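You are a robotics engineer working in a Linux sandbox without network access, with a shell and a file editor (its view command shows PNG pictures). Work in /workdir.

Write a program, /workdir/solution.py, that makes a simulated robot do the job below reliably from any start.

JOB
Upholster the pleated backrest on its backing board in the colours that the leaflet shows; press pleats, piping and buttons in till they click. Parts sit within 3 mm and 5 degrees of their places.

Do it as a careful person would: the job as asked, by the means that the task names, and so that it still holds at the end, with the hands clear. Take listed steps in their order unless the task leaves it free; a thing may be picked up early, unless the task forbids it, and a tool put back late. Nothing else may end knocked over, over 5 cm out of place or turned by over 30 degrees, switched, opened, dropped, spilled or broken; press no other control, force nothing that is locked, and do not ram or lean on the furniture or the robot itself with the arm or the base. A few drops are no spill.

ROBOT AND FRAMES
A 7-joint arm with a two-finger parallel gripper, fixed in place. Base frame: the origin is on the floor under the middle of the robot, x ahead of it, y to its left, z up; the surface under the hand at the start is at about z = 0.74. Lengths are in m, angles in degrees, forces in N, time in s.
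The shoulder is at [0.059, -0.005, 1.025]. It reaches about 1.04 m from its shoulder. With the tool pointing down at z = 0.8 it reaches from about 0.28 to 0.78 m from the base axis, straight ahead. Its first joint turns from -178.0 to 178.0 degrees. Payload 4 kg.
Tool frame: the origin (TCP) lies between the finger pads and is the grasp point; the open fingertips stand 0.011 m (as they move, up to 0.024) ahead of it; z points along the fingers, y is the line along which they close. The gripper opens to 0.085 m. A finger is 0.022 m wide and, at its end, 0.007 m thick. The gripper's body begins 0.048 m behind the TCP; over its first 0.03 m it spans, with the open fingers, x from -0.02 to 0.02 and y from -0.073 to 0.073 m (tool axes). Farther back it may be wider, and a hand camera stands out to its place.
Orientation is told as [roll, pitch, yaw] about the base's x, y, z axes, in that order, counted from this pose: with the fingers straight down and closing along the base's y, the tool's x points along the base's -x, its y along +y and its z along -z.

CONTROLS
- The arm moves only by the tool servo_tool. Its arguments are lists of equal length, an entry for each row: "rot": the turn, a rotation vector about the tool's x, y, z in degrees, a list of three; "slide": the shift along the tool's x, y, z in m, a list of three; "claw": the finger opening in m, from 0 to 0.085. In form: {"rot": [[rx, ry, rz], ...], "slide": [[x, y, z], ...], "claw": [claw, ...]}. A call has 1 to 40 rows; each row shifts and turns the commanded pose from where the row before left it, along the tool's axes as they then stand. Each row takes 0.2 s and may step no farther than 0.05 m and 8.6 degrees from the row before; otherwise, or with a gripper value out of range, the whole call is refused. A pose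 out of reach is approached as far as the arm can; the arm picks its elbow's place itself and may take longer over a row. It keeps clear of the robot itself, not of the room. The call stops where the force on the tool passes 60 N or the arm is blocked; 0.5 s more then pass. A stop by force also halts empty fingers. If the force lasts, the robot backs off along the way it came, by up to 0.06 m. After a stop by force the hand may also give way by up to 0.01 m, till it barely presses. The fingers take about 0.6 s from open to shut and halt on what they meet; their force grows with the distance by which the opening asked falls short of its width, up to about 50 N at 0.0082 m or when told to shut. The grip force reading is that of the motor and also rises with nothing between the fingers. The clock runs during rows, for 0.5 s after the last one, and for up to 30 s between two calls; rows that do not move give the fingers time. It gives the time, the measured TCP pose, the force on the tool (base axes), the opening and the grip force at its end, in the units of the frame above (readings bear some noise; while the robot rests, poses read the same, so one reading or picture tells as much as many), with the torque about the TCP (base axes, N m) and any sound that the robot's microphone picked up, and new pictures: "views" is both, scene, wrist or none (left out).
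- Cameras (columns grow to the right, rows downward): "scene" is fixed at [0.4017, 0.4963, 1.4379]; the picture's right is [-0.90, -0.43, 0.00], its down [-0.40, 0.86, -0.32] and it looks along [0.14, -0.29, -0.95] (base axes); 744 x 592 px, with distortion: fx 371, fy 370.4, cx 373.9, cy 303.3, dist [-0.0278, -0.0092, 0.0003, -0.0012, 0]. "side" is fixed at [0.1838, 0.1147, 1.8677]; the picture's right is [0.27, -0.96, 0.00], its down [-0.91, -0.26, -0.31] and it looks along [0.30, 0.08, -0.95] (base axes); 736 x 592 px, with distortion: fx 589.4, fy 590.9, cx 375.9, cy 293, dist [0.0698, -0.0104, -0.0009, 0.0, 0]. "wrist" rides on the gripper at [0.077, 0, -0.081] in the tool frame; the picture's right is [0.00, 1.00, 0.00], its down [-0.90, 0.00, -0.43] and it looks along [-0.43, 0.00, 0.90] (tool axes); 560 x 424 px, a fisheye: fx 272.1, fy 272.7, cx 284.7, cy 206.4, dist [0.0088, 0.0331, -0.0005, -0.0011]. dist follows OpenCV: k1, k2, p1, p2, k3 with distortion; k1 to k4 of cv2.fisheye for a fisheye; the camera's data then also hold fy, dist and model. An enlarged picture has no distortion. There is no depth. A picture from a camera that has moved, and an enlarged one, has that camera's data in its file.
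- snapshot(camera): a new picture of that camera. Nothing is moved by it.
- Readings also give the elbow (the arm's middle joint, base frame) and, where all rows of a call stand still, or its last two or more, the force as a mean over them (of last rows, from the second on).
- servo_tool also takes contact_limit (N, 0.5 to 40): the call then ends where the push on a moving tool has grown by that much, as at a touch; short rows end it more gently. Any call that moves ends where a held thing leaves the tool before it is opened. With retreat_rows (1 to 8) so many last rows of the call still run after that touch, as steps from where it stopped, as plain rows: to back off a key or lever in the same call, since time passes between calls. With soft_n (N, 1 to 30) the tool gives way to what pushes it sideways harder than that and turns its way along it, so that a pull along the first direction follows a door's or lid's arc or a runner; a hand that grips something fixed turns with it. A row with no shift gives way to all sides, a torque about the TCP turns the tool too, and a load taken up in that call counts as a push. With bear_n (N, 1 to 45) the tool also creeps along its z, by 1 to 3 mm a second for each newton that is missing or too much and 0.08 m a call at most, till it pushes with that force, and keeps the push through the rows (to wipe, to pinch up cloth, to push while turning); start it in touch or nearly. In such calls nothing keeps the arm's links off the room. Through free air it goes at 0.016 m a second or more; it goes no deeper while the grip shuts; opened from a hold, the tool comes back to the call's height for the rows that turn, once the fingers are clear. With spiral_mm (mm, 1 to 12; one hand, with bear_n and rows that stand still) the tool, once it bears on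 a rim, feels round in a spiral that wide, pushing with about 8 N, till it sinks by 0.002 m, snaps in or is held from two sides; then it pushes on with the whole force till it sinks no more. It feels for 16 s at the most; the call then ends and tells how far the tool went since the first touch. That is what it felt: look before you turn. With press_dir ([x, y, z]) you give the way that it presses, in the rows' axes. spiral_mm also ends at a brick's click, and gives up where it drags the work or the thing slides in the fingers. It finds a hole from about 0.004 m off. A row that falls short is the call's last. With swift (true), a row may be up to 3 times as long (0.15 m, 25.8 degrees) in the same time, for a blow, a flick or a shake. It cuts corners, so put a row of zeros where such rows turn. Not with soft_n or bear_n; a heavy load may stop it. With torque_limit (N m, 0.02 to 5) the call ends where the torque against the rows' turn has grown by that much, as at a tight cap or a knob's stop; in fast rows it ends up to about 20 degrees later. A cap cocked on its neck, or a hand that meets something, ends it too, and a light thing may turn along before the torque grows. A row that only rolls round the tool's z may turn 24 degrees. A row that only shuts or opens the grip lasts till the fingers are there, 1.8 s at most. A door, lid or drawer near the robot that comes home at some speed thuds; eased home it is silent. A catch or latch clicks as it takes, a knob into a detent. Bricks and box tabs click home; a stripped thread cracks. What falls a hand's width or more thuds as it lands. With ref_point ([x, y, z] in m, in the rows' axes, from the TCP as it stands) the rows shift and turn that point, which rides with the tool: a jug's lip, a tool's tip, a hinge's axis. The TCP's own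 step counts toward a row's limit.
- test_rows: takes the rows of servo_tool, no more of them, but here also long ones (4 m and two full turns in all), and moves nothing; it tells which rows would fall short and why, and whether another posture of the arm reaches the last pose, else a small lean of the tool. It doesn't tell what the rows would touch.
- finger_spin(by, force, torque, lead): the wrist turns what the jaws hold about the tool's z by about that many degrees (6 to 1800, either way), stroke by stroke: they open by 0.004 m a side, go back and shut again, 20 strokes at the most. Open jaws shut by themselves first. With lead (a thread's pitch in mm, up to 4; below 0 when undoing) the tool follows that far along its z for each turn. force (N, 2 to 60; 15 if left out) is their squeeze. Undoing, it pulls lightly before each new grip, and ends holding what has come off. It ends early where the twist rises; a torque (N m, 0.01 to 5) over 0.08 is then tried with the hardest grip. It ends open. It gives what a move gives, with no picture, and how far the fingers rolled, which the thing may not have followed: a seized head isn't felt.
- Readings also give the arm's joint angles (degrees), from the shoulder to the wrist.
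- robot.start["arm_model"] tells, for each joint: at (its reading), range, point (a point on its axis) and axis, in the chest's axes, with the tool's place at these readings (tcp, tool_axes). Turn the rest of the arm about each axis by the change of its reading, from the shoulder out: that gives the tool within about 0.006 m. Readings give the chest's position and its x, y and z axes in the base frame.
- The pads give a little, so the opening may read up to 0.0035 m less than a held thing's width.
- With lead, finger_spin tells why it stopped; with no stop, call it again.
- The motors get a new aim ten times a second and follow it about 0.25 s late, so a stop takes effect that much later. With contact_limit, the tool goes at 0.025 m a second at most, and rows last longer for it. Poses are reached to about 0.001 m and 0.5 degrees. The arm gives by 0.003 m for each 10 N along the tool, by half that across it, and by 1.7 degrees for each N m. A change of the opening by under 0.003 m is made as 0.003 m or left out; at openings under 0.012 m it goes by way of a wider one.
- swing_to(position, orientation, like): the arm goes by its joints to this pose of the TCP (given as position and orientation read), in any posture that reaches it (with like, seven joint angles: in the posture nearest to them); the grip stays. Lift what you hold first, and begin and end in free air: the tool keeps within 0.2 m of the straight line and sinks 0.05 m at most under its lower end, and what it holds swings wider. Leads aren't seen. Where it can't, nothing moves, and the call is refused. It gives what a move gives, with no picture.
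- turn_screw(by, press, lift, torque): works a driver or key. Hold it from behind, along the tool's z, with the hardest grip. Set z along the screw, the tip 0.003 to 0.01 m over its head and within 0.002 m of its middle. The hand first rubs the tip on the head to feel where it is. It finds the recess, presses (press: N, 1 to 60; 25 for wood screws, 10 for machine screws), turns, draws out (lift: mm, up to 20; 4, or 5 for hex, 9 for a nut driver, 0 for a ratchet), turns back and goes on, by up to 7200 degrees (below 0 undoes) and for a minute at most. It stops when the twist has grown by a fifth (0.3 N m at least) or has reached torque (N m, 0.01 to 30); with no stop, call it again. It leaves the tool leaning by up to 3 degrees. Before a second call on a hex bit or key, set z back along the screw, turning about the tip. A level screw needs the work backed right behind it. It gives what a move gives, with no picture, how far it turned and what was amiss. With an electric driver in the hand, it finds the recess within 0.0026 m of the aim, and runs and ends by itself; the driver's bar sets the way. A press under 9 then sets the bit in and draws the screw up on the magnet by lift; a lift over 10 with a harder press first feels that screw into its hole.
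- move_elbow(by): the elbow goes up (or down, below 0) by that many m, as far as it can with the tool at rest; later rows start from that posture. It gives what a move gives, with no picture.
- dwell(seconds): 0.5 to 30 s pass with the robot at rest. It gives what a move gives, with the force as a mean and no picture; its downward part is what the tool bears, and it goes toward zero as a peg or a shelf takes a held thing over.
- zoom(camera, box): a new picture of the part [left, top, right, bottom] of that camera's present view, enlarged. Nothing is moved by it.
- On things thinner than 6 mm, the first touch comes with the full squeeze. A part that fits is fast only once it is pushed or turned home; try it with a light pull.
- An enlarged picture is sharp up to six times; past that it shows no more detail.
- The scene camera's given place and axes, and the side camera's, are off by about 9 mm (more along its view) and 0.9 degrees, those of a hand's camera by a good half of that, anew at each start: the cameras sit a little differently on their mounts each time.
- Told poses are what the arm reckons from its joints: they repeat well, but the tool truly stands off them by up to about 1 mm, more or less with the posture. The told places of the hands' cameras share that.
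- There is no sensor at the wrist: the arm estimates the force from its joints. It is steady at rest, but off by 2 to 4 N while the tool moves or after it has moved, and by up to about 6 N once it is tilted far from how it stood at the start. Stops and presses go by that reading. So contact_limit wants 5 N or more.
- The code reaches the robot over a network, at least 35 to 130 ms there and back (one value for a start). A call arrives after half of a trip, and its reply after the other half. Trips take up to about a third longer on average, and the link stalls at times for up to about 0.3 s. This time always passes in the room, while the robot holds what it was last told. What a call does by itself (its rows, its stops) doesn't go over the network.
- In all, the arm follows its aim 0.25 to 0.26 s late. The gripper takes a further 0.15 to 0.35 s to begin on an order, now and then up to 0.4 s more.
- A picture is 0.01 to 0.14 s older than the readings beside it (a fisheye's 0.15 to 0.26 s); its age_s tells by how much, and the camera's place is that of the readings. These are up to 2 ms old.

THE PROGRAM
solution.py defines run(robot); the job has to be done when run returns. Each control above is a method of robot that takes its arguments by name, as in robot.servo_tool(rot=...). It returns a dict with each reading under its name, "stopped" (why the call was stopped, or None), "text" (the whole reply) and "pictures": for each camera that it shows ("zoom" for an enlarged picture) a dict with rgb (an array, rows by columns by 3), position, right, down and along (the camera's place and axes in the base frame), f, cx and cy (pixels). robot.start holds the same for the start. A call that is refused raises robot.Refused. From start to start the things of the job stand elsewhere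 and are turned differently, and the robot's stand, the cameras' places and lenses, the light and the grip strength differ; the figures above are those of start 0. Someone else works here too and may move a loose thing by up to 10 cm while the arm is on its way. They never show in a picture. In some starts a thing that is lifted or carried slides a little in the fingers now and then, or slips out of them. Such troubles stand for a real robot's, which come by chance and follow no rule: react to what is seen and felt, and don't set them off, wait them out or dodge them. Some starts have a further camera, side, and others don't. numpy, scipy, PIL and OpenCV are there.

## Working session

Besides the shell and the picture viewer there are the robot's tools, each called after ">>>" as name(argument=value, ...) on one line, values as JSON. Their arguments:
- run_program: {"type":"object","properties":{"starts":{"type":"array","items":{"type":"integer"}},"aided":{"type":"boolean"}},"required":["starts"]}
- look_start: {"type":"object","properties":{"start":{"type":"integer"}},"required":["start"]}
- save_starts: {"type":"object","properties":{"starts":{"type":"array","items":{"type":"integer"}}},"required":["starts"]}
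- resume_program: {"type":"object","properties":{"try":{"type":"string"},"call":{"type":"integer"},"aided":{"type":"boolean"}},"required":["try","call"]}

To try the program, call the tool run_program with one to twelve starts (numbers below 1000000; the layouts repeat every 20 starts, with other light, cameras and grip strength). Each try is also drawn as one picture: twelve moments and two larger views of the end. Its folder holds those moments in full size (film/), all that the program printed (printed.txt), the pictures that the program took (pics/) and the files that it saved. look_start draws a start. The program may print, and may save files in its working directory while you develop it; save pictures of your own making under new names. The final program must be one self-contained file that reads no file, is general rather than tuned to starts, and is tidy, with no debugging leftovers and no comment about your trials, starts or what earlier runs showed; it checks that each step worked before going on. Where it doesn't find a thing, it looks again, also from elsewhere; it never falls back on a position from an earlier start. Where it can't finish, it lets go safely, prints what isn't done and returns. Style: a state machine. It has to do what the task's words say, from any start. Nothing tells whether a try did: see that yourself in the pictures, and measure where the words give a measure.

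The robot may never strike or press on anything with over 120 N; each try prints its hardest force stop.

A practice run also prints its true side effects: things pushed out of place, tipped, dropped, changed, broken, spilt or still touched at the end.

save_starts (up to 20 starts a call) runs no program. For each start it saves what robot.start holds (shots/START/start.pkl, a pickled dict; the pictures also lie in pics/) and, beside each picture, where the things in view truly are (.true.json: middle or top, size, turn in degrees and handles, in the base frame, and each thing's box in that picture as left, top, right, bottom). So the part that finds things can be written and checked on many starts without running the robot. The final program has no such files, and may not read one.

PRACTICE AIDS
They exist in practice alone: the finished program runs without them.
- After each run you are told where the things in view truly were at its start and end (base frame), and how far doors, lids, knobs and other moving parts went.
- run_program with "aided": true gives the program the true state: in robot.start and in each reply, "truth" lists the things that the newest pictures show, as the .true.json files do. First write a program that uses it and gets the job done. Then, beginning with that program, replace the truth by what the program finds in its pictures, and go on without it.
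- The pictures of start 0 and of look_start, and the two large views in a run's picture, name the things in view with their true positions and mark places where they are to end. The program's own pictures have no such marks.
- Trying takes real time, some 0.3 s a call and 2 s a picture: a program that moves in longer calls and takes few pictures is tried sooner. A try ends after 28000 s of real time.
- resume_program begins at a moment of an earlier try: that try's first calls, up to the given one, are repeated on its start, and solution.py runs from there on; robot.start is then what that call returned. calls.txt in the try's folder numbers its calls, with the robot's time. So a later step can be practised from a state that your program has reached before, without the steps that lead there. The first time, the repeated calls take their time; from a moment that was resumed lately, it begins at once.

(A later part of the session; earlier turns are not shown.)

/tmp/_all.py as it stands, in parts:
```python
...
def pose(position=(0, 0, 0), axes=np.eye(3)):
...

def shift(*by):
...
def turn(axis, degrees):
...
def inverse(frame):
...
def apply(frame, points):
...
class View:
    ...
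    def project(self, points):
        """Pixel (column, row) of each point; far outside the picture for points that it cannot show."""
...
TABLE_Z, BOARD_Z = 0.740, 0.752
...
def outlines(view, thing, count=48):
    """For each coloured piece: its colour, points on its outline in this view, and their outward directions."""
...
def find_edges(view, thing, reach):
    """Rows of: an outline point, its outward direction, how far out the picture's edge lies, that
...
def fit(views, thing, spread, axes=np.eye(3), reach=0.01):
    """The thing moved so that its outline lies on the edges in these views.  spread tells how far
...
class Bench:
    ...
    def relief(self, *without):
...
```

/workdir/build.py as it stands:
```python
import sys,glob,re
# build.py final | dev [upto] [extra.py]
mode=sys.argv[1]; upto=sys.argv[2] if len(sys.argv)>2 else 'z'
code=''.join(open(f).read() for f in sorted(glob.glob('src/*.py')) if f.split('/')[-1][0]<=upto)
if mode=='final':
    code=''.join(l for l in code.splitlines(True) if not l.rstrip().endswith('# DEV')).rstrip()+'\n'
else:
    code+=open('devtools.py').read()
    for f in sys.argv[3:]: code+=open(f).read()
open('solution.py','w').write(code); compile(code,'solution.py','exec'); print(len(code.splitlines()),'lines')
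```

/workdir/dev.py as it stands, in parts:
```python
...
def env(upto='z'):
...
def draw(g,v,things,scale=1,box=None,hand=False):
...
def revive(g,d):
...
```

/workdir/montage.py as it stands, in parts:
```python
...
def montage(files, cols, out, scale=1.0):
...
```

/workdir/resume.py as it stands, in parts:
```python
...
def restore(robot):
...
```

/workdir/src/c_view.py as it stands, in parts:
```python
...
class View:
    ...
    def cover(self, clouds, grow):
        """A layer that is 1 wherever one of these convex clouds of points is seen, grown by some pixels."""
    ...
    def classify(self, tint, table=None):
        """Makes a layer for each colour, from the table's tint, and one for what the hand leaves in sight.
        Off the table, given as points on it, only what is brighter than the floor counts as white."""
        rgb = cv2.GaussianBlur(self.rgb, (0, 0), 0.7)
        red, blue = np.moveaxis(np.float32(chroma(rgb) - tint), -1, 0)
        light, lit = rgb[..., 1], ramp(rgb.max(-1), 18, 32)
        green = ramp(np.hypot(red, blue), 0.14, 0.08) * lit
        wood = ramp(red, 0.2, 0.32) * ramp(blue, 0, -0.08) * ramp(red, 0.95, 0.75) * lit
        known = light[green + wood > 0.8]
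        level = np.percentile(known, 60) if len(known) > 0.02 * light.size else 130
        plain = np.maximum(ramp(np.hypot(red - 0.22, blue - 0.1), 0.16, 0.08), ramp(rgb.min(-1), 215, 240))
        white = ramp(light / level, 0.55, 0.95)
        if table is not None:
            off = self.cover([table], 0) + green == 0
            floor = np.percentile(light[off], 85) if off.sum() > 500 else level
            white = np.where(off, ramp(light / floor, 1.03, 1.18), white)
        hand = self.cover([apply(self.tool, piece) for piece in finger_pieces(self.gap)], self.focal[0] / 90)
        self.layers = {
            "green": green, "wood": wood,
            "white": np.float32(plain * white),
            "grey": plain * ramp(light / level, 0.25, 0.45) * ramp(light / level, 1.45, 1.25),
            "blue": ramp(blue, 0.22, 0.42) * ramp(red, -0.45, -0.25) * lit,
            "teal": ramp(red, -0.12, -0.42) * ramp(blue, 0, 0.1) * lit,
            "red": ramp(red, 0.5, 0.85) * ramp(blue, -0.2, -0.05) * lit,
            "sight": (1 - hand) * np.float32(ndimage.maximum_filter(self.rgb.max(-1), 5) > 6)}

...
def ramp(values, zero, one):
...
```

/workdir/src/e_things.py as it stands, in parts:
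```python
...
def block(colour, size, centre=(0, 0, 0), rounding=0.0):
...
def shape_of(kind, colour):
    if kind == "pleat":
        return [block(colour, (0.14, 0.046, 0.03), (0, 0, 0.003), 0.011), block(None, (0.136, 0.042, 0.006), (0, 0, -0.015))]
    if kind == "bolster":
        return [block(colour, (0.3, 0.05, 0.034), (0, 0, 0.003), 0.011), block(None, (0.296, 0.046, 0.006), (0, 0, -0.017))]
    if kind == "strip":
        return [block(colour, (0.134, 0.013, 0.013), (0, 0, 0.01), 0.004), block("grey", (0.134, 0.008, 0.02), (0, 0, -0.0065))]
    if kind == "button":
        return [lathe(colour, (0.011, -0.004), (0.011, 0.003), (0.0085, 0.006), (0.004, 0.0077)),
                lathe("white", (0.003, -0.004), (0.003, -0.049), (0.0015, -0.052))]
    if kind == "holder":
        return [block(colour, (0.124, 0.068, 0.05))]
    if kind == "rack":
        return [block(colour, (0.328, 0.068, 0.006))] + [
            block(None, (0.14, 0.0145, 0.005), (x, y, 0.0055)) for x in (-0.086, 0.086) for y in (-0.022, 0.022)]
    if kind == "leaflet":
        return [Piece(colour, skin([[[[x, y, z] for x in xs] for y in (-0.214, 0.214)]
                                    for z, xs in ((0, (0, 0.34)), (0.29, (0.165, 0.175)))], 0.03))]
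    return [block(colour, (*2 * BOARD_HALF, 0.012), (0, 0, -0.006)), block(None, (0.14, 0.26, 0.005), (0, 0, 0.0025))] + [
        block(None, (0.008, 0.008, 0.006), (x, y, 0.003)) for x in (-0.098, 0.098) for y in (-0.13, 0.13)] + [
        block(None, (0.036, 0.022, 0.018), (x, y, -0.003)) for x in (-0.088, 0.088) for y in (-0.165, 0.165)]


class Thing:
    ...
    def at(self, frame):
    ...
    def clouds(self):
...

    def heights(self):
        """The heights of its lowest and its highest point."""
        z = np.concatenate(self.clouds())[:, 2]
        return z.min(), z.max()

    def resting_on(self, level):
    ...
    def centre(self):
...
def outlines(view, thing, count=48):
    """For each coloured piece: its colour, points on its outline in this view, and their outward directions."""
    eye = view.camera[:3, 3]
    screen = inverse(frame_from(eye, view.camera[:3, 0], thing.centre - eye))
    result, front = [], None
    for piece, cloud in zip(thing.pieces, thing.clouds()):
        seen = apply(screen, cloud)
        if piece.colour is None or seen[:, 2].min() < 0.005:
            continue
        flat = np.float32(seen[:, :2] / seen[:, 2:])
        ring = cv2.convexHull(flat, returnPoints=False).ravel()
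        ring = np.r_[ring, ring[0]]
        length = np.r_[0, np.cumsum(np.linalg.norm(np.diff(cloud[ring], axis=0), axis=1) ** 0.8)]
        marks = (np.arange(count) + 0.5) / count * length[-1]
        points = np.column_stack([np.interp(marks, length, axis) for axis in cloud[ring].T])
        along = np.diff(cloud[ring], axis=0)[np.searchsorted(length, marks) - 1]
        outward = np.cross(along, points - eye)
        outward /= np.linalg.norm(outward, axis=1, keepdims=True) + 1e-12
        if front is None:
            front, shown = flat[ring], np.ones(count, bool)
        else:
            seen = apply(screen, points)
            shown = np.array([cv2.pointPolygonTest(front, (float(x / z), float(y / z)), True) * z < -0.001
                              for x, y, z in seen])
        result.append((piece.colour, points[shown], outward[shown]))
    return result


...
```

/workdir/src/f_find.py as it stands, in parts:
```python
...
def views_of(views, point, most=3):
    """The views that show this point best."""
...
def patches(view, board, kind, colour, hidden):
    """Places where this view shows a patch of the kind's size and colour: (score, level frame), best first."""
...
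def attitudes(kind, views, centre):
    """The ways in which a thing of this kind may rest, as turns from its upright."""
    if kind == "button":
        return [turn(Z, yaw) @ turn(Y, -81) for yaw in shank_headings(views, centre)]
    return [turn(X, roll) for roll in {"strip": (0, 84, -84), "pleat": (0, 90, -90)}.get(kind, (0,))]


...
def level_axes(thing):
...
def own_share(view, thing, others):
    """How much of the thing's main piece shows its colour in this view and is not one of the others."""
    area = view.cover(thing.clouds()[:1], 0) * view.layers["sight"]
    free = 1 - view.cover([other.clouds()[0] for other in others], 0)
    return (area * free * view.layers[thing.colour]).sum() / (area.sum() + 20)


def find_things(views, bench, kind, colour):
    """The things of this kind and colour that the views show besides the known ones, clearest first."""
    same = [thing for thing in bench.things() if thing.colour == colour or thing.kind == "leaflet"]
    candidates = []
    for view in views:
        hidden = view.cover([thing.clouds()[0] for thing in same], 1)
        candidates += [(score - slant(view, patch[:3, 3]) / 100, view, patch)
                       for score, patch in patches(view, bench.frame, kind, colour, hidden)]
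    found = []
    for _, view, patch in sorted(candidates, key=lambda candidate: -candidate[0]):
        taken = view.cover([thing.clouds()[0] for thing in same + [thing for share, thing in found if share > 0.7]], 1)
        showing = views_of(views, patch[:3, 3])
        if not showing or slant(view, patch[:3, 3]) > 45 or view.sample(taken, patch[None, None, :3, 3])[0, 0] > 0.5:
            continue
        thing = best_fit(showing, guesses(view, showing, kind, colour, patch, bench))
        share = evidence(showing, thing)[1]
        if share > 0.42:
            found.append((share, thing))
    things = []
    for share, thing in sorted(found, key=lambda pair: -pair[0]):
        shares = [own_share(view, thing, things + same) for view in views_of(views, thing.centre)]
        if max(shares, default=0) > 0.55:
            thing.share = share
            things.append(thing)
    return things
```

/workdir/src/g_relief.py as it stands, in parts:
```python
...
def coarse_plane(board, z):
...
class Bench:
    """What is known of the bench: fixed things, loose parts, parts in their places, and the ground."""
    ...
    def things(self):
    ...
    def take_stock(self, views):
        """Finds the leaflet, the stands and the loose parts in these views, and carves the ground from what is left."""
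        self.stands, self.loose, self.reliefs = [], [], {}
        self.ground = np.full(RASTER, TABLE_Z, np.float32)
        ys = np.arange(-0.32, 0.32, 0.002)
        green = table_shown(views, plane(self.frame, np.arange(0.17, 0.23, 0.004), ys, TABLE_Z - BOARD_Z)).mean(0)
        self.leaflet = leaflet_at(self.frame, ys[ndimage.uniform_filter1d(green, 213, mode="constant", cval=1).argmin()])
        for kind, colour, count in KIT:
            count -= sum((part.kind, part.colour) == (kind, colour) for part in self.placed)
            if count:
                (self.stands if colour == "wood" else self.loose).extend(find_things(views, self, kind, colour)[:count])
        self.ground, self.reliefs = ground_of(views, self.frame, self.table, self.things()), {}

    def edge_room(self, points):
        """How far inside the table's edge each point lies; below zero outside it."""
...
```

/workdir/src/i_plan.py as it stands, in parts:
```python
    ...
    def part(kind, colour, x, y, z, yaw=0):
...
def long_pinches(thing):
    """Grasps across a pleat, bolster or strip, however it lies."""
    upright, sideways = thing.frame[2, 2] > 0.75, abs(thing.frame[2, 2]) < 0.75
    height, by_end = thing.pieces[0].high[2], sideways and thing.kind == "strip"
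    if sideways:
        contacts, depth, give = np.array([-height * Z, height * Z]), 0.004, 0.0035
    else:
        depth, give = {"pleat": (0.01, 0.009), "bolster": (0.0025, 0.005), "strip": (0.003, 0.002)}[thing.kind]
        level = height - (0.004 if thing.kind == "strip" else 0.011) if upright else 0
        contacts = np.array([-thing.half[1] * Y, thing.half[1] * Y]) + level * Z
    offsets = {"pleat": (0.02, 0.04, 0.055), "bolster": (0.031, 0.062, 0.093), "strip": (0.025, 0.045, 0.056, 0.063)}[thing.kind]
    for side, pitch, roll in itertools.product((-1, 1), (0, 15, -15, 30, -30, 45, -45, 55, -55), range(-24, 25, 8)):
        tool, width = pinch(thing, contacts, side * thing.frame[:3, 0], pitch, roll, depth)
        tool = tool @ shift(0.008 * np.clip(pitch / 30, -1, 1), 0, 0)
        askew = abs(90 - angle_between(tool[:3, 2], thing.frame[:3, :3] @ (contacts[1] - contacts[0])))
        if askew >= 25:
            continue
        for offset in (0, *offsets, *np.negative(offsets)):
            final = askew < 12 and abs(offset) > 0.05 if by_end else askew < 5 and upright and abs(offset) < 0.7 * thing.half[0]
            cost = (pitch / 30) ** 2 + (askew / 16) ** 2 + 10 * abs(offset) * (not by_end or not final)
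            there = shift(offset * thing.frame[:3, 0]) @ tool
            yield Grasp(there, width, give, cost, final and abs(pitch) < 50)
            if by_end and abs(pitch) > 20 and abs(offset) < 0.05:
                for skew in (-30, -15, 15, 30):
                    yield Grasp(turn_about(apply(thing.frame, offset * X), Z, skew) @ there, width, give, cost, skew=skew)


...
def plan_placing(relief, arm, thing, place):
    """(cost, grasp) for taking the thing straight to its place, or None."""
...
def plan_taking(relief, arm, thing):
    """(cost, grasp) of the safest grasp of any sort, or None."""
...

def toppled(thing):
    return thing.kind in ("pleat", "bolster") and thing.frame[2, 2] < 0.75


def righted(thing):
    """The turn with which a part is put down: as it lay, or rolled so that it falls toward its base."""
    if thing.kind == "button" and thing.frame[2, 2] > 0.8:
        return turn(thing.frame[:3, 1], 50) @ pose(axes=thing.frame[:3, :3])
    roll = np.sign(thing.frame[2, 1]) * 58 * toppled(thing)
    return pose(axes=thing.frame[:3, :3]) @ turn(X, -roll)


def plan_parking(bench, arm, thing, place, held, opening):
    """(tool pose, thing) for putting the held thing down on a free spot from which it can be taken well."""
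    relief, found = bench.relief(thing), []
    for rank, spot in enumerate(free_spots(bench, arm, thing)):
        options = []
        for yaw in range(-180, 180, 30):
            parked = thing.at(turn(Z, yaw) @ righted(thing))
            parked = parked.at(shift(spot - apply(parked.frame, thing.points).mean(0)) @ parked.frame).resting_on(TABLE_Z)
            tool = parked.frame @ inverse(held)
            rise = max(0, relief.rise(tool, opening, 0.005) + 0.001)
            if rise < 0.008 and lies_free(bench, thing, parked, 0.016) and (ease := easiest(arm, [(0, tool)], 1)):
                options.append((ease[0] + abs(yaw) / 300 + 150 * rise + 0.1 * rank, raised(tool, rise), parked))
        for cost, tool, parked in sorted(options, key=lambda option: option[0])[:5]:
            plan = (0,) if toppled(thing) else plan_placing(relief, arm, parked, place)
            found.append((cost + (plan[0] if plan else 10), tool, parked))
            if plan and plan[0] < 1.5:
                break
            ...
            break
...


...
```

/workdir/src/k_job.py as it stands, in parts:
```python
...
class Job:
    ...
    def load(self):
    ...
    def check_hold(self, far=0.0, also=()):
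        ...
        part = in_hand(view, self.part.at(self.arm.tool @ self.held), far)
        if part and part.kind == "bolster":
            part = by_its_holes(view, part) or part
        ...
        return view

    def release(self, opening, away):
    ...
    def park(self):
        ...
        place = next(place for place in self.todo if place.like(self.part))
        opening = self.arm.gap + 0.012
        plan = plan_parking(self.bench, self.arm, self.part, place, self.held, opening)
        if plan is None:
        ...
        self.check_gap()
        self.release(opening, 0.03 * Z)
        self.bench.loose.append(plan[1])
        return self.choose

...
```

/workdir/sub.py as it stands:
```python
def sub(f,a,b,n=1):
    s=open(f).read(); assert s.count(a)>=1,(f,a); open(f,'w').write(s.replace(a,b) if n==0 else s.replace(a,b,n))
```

View /workdir/v/w.png

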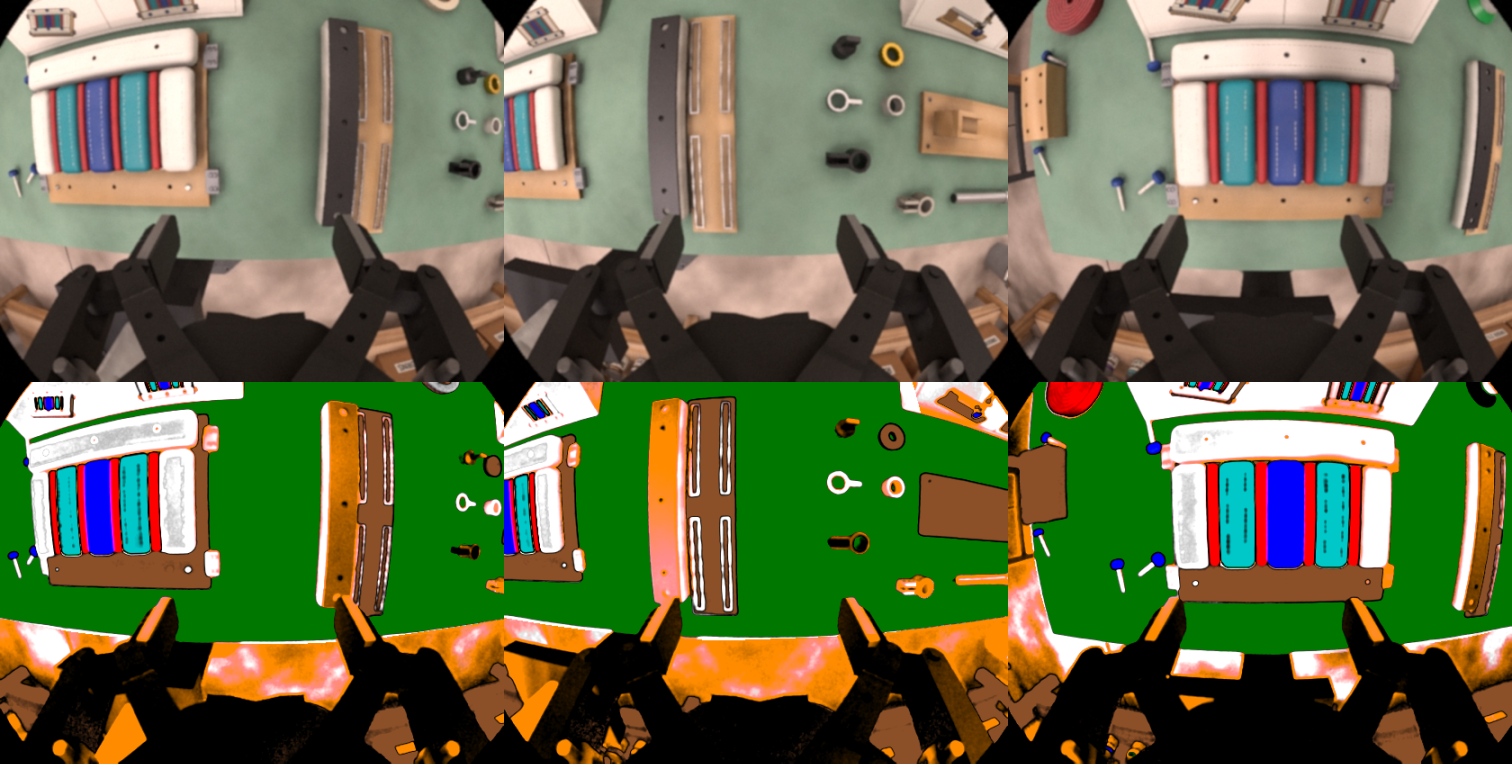

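```bash
cd /workdir && python3 - <<'E'
from sub import sub
sub('src/c_view.py','''            "blue": ramp(blue''','''            "dark": plain * ramp(light / level, 0.9, 0.65),
            "blue": ramp(blue''')
T='src/e_things.py'
sub(T,'block(None, (0.136, 0.042, 0.006), (0, 0, -0.015))','block("dark", (0.136, 0.042, 0.006), (0, 0, -0.015))')
sub(T,'block(None, (0.296, 0.046, 0.006), (0, 0, -0.017))','block("dark", (0.296, 0.046, 0.006), (0, 0, -0.017))')
sub(T,'''    def heights(self):''','''    def toppled(self):
        """Whether it is a pleat or bolster that lies on its side or on its face."""
        return self.kind in ("pleat", "bolster") and self.frame[2, 2] < 0.75

    def faces(self):
        """(colour, cloud) of the pieces that show from above, the one in front first."""
        faces = [(piece.colour, cloud) for piece, cloud in zip(self.pieces, self.clouds())
                 if piece.colour and (piece.colour != "dark" or self.toppled())]
        return faces[::-1] if self.toppled() and self.frame[2, 2] < -0.75 else faces

    def heights(self):''')
sub(T,'''    for piece, cloud in zip(thing.pieces, thing.clouds()):
        seen = apply(screen, cloud)
        if piece.colour is None or seen[:, 2].min() < 0.005:''','''    for colour, cloud in thing.faces():
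        seen = apply(screen, cloud)
        if seen[:, 2].min() < 0.005:''')
sub(T,"result.append((piece.colour, points","result.append((colour, points")
F='src/f_find.py'
sub(F,'''    return [turn(X, roll) for roll in {"strip": (0, 84, -84), "pleat": (0, 90, -90)}.get(kind, (0,))]''',
'''    return [turn(X, roll) for roll in {"strip": (0, 84, -84), "holder": (0,), "rack": (0,)}.get(kind, (0, 90, -90, 180))]''')
sub(F,'''    """How much of the thing's main piece shows its colour in this view and is not one of the others."""
    area = view.cover(thing.clouds()[:1], 0) * view.layers["sight"]
    free = 1 - view.cover([other.clouds()[0] for other in others], 0)
    return (area * free * view.layers[thing.colour]).sum() / (area.sum() + 20)


def find_things(views, bench, kind, colour):
    """The things of this kind and colour that the views show besides the known ones, clearest first."""
    same = [thing for thing in bench.things() if thing.colour == colour or thing.kind == "leaflet"]
''','''    """How much of the thing's front piece shows its colour in this view and is not one of the others."""
    colour, cloud = thing.faces()[0]
    area = view.cover([cloud], 0) * view.layers["sight"]
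    free = 1 - view.cover([other.clouds()[0] for other in others], 0)
    return (area * free * view.layers[colour]).sum() / (area.sum() + 20)


def find_things(views, bench, kind, colour, upturned=False):
    """The things of this kind and colour that the views show besides the known ones, clearest first.
    Upturned ones are looked for by their dark base plates."""
    same = [thing for thing in bench.things() if thing.colour == colour or thing.kind == "leaflet" or thing.toppled()]
''')
sub(F,'''                       for score, patch in patches(view, bench.frame, kind, colour, hidden)]''','''                       for score, patch in patches(view, bench.frame, kind, "dark" if upturned else colour, hidden)
                       if not upturned or bench.edge_room(patch[:3, 3]) > 0]''')
sub('src/g_relief.py','''            count -= sum((part.kind, part.colour) == (kind, colour) for part in self.placed)
            if count:
                (self.stands if colour == "wood" else self.loose).extend(find_things(views, self, kind, colour)[:count])
''','''            for upturned in (False, True) if kind in ("pleat", "bolster") else (False,):
                missing = count - sum((part.kind, part.colour) == (kind, colour) for part in self.things())
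                if missing:
                    (self.stands if colour == "wood" else self.loose).extend(find_things(views, self, kind, colour, upturned)[:missing])
''')
sub('src/i_plan.py','''def toppled(thing):
    return thing.kind in ("pleat", "bolster") and thing.frame[2, 2] < 0.75


''','')
sub('src/i_plan.py','toppled(thing)','thing.toppled()',0)
sub('src/k_job.py','if part and part.kind == "bolster":','if part and part.kind == "bolster" and not part.toppled():')
E
cat > t36.py <<'E'
# re-run take_stock on kept stock views: run k [picture centre]
import dev,pickle,glob,sys,time
globals().update(dev.env('k')); from montage import montage
def stock(run,k):
    d=pickle.load(open(glob.glob(f'runs/{run}/k{k:03d}_*.pkl')[0],'rb')); V=[dev.revive(globals(),v) for v in d['views']]
    b=Bench(d['frame']); b.table=d['table']; pts=coarse_plane(b.frame,.74)[b.table]; b.placed=[Thing(*t[:3]) for t in d['placed']]
    for v in V: v.classify(d['tint'],pts)
    t0=time.time(); b.take_stock(V); print(run,k,round(time.time()-t0),'s',[(t.kind[0]+t.colour[0],t.centre.round(3).tolist(),round(t.frame[2,2],2),round(t.share,2)) for t in b.loose if t.kind in('pleat','bolster')])
    return b,V
if __name__=='__main__':
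    for k in sys.argv[2].split(','): b,V=stock(sys.argv[1],int(k))
    T=[t for t in b.loose if t.toppled()]
    if T: montage([dev.draw(globals(),v,T) for v in views_of(V,T[0].centre,3)],3,'v/w.png',.9)
E
OMP_NUM_THREADS=1 python3 t36.py 031_start44 49,55,56,54
```

```text
031_start44 49 11 s [('bw', [0.453, -0.256, 0.764], np.float64(0.99), np.float64(1.0)), ('bw', [0.489, -0.366, 0.758], np.float64(-0.99), np.float64(0.87))]
031_start44 55 9 s [('bw', [0.489, -0.367, 0.76], np.float64(-0.99), np.float64(0.82))]
031_start44 56 13 s [('bw', [0.49, -0.366, 0.757], np.float64(-0.99), np.float64(0.84))]
031_start44 54 12 s [('bw', [0.489, -0.366, 0.756], np.float64(-0.98), np.float64(0.81))]
```

View /workdir/v/w.png

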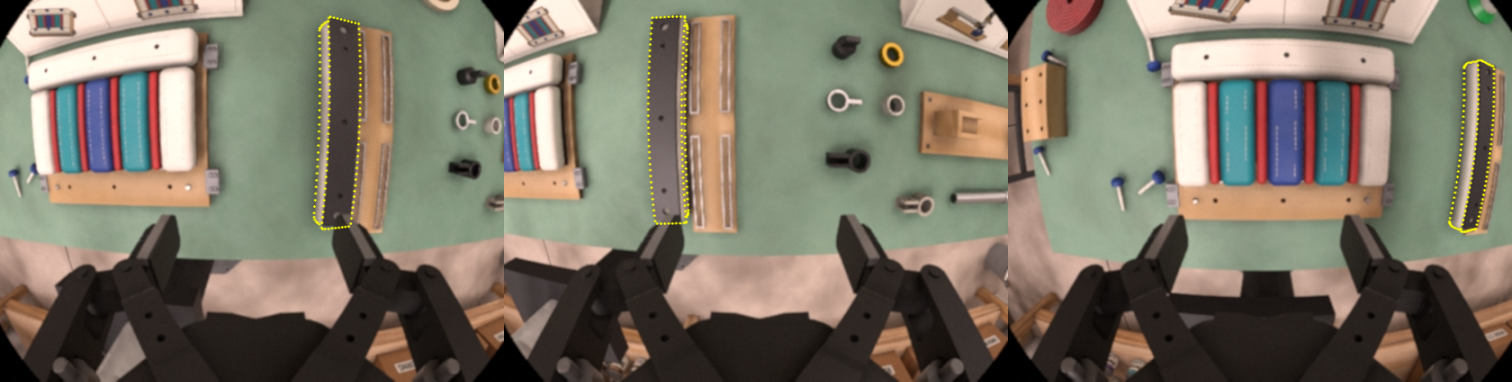

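```bash
cd /workdir && grep "^stock" runs/031_start44/log.txt | sed -n 4p | cut -c1-200; cat > t37.py <<'E'
import dev,pickle,glob,sys,time
globals().update(dev.env('k')); from montage import montage
V=[]
for k in (54,55,56,57,58):
    d=pickle.load(open(glob.glob(f'runs/031_start44/k{k:03d}_*.pkl')[0],'rb')); W=[dev.revive(globals(),v) for v in d['views']]
    b=Bench(d['frame']); b.table=d['table']; pts=coarse_plane(b.frame,.74)[b.table]
    for v in views_of(W,np.array([.491,-.367,.76]),3): v.classify(d['tint'],pts); V.append(v)
t=Thing('bolster','white',shift(.491,-.367,.76)@turn(Z,-1)@turn(X,180))
t=fit(V,t,(3,3,.01,.01,.01,2),np.eye(3),.005); print(t.centre)
for v in V:
    E=[]
    for col,pts,out in outlines(v,t):
        class One:  # edges of one piece
            pass
    e=find_edges(v,t,.006); loc=apply(inverse(t.frame),e[:,:3]); ok=e[:,7]>.4
    s=''
    for name,m in dict(pL=(loc[:,1]>.02)&(loc[:,2]<-.0135),pR=(loc[:,1]<-.02)&(loc[:,2]<-.0135),bL=(loc[:,1]>.015)&(loc[:,2]>-.0135),bR=(loc[:,1]<-.015)&(loc[:,2]>-.0135),e1=(loc[:,0]>.147)&(abs(loc[:,1])<.02),e2=(loc[:,0]<-.147)&(abs(loc[:,1])<.02)).items():
        s+=f' {name} {np.median(e[m&ok,6])*1000:5.1f}' if (m&ok).sum()>1 else f' {name}   -  '
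    print((apply(inverse(t.frame),v.camera[:3,3])).round(2),s)
v=V[0]; c=v.project(apply(t.frame,[.11,0,0])).astype(int); v2=V[1]; c2=v2.project(apply(t.frame,[.11,0,0])).astype(int)
montage([dev.draw(globals(),u,T,6,(x[0]-45,x[1]-45,x[0]+45,x[1]+45)) for u,x in ((v,np.maximum(c,45)),(v2,np.maximum(c2,45))) for T in ([t],)],2,'v/w.png',1)
E
OMP_NUM_THREADS=1 python3 t37.py
```

```text
stock [['hw', [76, 412, 13], 0.98], ['rw', [-14, -408, -9], 0.74], ['bw', [-42, -236, 12], 1.0], ['bb', [-70, 265, -1], 1.0], ['bb', [-63, 188, -1], 0.99], ['bb', [73, 468, -3], 0.94], ['bb', [-6, 452Traceback (most recent call last):
  File "/workdir/t37.py", line 7, in <module>
    for v in views_of(W,np.array([.491,-.367,.76]),3): v.classify(d['tint'],pts); V.append(v)
             ~~~~~~~~^^^^^^^^^^^^^^^^^^^^^^^^^^^^^^^^
  File "/tmp/_all.py", line 779, in views_of
    showing = [view for view in views if view.sample(view.layers["sight"], point[None, None])[0, 0] > 0.5
                                                     ~~~~~~~~~~~^^^^^^^^^
KeyError: 'sight'
```

View /workdir/v/w.png

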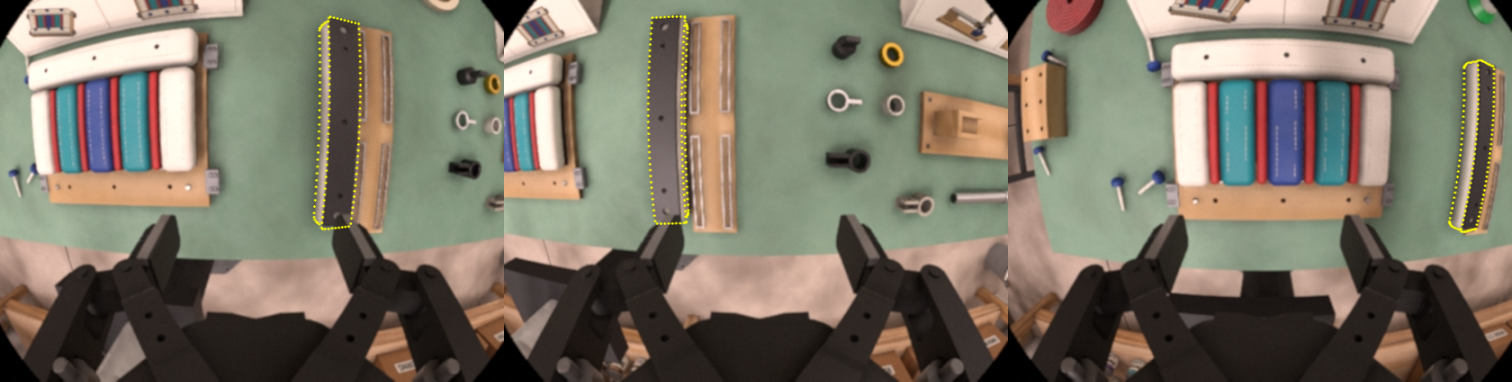

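```bash
cd /workdir && sed -i 's/    for v in views_of(W,np.array(\[.491,-.367,.76\]),3): v.classify(d\[.tint.\],pts); V.append(v)/    [v.classify(d["tint"],pts) for v in W]; V+=views_of(W,np.array([.491,-.367,.76]),3)/; s/(54,55,56,57,58)/(54,55,56)/' t37.py && OMP_NUM_THREADS=1 python3 t37.py
```

```text
[ 0.48912284 -0.36908138  0.75999988]
[-0.01 -0.12 -0.34]  pL  -4.9 pR  -0.1 bL   -   bR   2.2 e1  -1.7 e2   -  
[-0.02  0.13 -0.33]  pL  -4.4 pR  -0.7 bL  -3.4 bR   -   e1  -2.2 e2   -  
[ 0.   -0.38 -0.33]  pL  -6.8 pR  -0.2 bL   -   bR  -1.9 e1  -2.2 e2  -2.9
[-0.07 -0.1  -0.33]  pL  -3.1 pR  -0.1 bL   -   bR   2.6 e1   -   e2  -3.8
[-0.    0.17 -0.34]  pL  -4.4 pR  -0.7 bL  -0.9 bR   -   e1  -2.0 e2   -  
[ 0.18 -0.09 -0.34]  pL  -3.4 pR   0.1 bL   -   bR   3.4 e1   5.7 e2   -  
[-0.05  0.11 -0.33]  pL  -4.9 pR  -0.5 bL  -3.6 bR   -   e1   -   e2   -  
[ 0.11 -0.06 -0.33]  pL  -1.3 pR   0.3 bL   -   bR   3.7 e1   1.7 e2   -  
[-0.03 -0.14 -0.34]  pL  -5.0 pR   0.2 bL   -   bR   1.5 e1  -1.6 e2   -  
```

View /workdir/v/w.png

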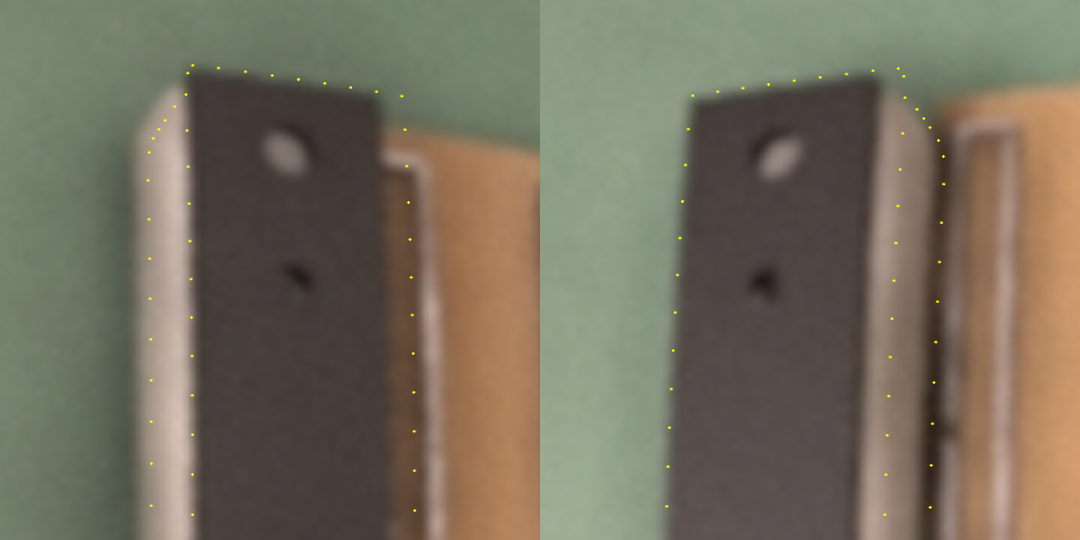

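```bash
cd /workdir && python3 - <<'E'
from sub import sub
T='src/e_things.py'
sub(T,'(0.136, 0.042, 0.006)','(0.132, 0.038, 0.006)')
sub(T,'(0.296, 0.046, 0.006)','(0.292, 0.042, 0.006)')
sub(T,'''    def faces(self):''','''    def upturned(self):
        return self.toppled() and self.frame[2, 2] < -0.75

    def faces(self):''')
sub(T,"faces[::-1] if self.toppled() and self.frame[2, 2] < -0.75 else faces","faces[::-1] if self.upturned() else faces")
sub('src/f_find.py',"(0, 90, -90, 180)","(0, 84, -84, 180)")
P='src/i_plan.py'
sub(P,'''    if sideways:
        contacts, depth, give = np.array([-height * Z, height * Z]), 0.004, 0.0035
''','''    if sideways:
        contacts, depth, give = np.array([-height * Z, height * Z]), 0.004, 0.0035
    elif thing.upturned():
        contacts, depth, give = thing.pieces[1].high * [[0, -1, 1], [0, 1, 1]], 0.0005, 0.003
''')
sub(P,'''def righted(thing):
    """The turn with which a part is put down: as it lay, or rolled so that it falls toward its base."""
    if thing.kind == "button" and thing.frame[2, 2] > 0.8:
        return turn(thing.frame[:3, 1], 50) @ pose(axes=thing.frame[:3, :3])
    roll = np.sign(thing.frame[2, 1]) * 58 * thing.toppled()
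    return pose(axes=thing.frame[:3, :3]) @ turn(X, -roll)
''','''def set_downs(thing):
    """The turns with which a part may be put down, each with the one that it then settles into.  It is put
    as it lay, or leant so far that it rolls on: from its face to its side, or from its side to its base."""
    lay, level = pose(axes=thing.frame[:3, :3]), pose(axes=level_axes(thing))
    if thing.upturned():
        return [(level @ turn(X, side * 114), level @ turn(X, side * 84)) for side in (-1, 1)]
    if thing.toppled():
        return [(level @ turn(X, np.sign(thing.frame[2, 1]) * 34), level)]
    if thing.kind == "button" and thing.frame[2, 2] > 0.8:
        lay = turn(thing.frame[:3, 1], 50) @ lay
    return [(lay, lay)]
''')
sub(P,'''        for yaw in range(-180, 180, 30):
            parked = thing.at(turn(Z, yaw) @ righted(thing))
            parked = parked.at(shift(spot - apply(parked.frame, thing.points).mean(0)) @ parked.frame).resting_on(TABLE_Z)
            tool = parked.frame @ inverse(held)
            rise = max(0, relief.rise(tool, opening, 0.005) + 0.001)
''','''        for yaw, turns in itertools.product(range(-180, 180, 30), set_downs(thing)):
            put, parked = (thing.at(shift(spot) @ turn(Z, yaw) @ axes @ shift(-thing.points.mean(0))).resting_on(TABLE_Z) for axes in turns)
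            tool = put.frame @ inverse(held)
            rise = max(0, relief.rise(np.array([tool, shift(way_out(thing, tool)) @ tool]), opening, 0.005).max() + 0.001)
''')
sub(P,'''            plan = (0,) if thing.toppled() else plan_placing(relief, arm, parked, place)
''','''            plan = plan_taking(relief, arm, parked) if parked.toppled() else plan_placing(relief, arm, parked, place)
''')
sub(P,'''def plan_parking(''','''def way_out(thing, tool):
    """The step that takes the opened fingers off a parked part: up, or out from under one that rolls on."""
    return -0.045 * tool[:3, 2] if thing.toppled() else 0.03 * Z


def plan_parking(''')
K='src/k_job.py'
sub(K,"        opening = self.arm.gap + 0.012\n","        opening = self.arm.gap + (0.006 if self.part.toppled() else 0.012)\n")
sub(K,'''        self.release(opening, 0.03 * Z)
        self.bench.loose''','''        self.release(opening, way_out(self.part, plan[0]))
        self.bench.loose''')
E
OMP_NUM_THREADS=1 python3 t36.py 031_start44 55,56,54; grep -nE " (80[6-9]|81[0-2])\.[0-9]" runs/031_start44/calls.txt | cut -c1-100 | head; sed -n '/^def plan_parking/,/^def stroke/p' src/i_plan.py
```

```text
031_start44 55 8 s [('bw', [0.49, -0.367, 0.76], np.float64(-1.0), np.float64(0.92))]
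031_start44 56 11 s [('bw', [0.491, -0.366, 0.76], np.float64(-1.0), np.float64(0.92))]
031_start44 54 10 s [('bw', [0.489, -0.367, 0.76], np.float64(-1.0), np.float64(0.95))]
407:407 806.5 s servo_tool
408:408 806.6 s snapshot
409:409 808.7 s servo_tool
410:410 808.9 s snapshot
411:411 811.4 s servo_tool
412:412 811.5 s snapshot
def plan_parking(bench, arm, thing, place, held, opening):
    """(tool pose, thing) for putting the held thing down on a free spot from which it can be taken well."""
    relief, found = bench.relief(thing), []
    for rank, spot in enumerate(free_spots(bench, arm, thing)):
        options = []
        for yaw, turns in itertools.product(range(-180, 180, 30), set_downs(thing)):
            put, parked = (thing.at(shift(spot) @ turn(Z, yaw) @ axes @ shift(-thing.points.mean(0))).resting_on(TABLE_Z) for axes in turns)
            tool = put.frame @ inverse(held)
            rise = max(0, relief.rise(np.array([tool, shift(way_out(thing, tool)) @ tool]), opening, 0.005).max() + 0.001)
            if rise < 0.008 and lies_free(bench, thing, parked, 0.016) and (ease := easiest(arm, [(0, tool)], 1)):
                options.append((ease[0] + abs(yaw) / 300 + 150 * rise + 0.1 * rank, raised(tool, rise), parked))
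        for cost, tool, parked in sorted(options, key=lambda option: option[0])[:5]:
            plan = plan_taking(relief, arm, parked) if parked.toppled() else plan_placing(relief, arm, parked, place)
            found.append((cost + (plan[0] if plan else 10), tool, parked))
            if plan and plan[0] < 1.5:
                break
        if found and min(option[0] for option in found) < 2 + 0.3 * rank:
            break
    return min(found, key=lambda option: option[0])[1:] if found else None


def stroke(bench, arm, thing, contact, direction, distance):
```

```bash
cd /workdir && cat > x4.py <<'E'
def run(robot):
    job=restore(robot); job.locate=job.survey; job.todo=job.todo[:1]; job.run()
E
python3 resume.py 031_start44 54 x4.py
```

```text
(no output)
```

>>> resume_program(try="031_start44", call=411)

```text
start 44: the program ran to its end; ended at 1198 s after 204 calls; force stops 0; side effects: none; picture: runs/032_start44/film.png
truly, at the start (base frame, m): vinyl bolster middle [0.452, -0.259, 0.76], turned -92.0 degrees; vinyl bolster middle [0.469, -0.339, 0.76], turned -91.0 degrees; vinyl pleat middle [0.314, 0.097, 0.758], turned 168.0 degrees; vinyl pleat middle [0.578, 0.297, 0.758], turned -107.0 degrees; vinyl pleat middle [0.395, 0.376, 0.758], turned -90.0 degrees; vinyl pleat middle [0.57, 0.216, 0.758], turned -90.0 degrees; vinyl pleat middle [0.365, 0.303, 0.758], turned -85.0 degrees; tufting button middle [0.552, 0.463, 0.746], turned 87.0 degrees; tufting button middle [0.467, 0.427, 0.747], turned 137.0 degrees; tufting button middle [0.65, 0.382, 0.747], turned -61.0 degrees; tufting button middle [0.404, 0.246, 0.747], turned 120.0 degrees; tufting button middle [0.421, 0.186, 0.748], turned 123.0 degrees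; tufting button middle [0.623, 0.176, 0.75], turned 108.0 degrees; piping strip middle [0.394, -0.548, 0.746], turned -104.0 degrees; piping strip middle [0.566, -0.406, 0.762], turned -90.0 degrees; piping strip middle [0.611, -0.537, 0.746], turned -89.0 degrees
truly, at the end (base frame, m): vinyl bolster middle [0.594, -0.02, 0.772], turned -180.0 degrees; vinyl bolster middle [0.397, -0.021, 0.772], turned -180.0 degrees; vinyl pleat middle [0.495, -0.144, 0.77], turned 90.0 degrees; vinyl pleat middle [0.495, -0.082, 0.77], turned -90.0 degrees; vinyl pleat middle [0.495, -0.02, 0.77], turned -90.0 degrees; vinyl pleat middle [0.495, 0.042, 0.77], turned -90.0 degrees; vinyl pleat middle [0.495, 0.104, 0.77], turned -90.0 degrees; tufting button middle [0.552, 0.463, 0.746], turned 87.0 degrees; tufting button middle [0.467, 0.427, 0.747], turned 137.0 degrees; tufting button middle [0.65, 0.382, 0.747], turned -61.0 degrees; tufting button middle [0.404, 0.246, 0.748], turned 121.0 degrees; tufting button middle [0.421, 0.186, 0.748], turned 123.0 degrees; tufting button middle [0.623, 0.176, 0.75], turned 108.0 degrees; piping strip middle [0.495, 0.011, 0.769], turned -90.0 degrees; piping strip middle [0.495, 0.073, 0.769], turned -90.0 degrees; piping strip middle [0.495, -0.051, 0.769], turned -90.0 degrees
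Setback: a bolster is no longer where it was
Setback: a bolster is no longer where it was
Setback: the hand was stopped on its way: stopped in row 10: the held thing left the tool; the commanded pose is now the measured one
Setback: the bolster slipped out of the fingers
The backrest is done.
```

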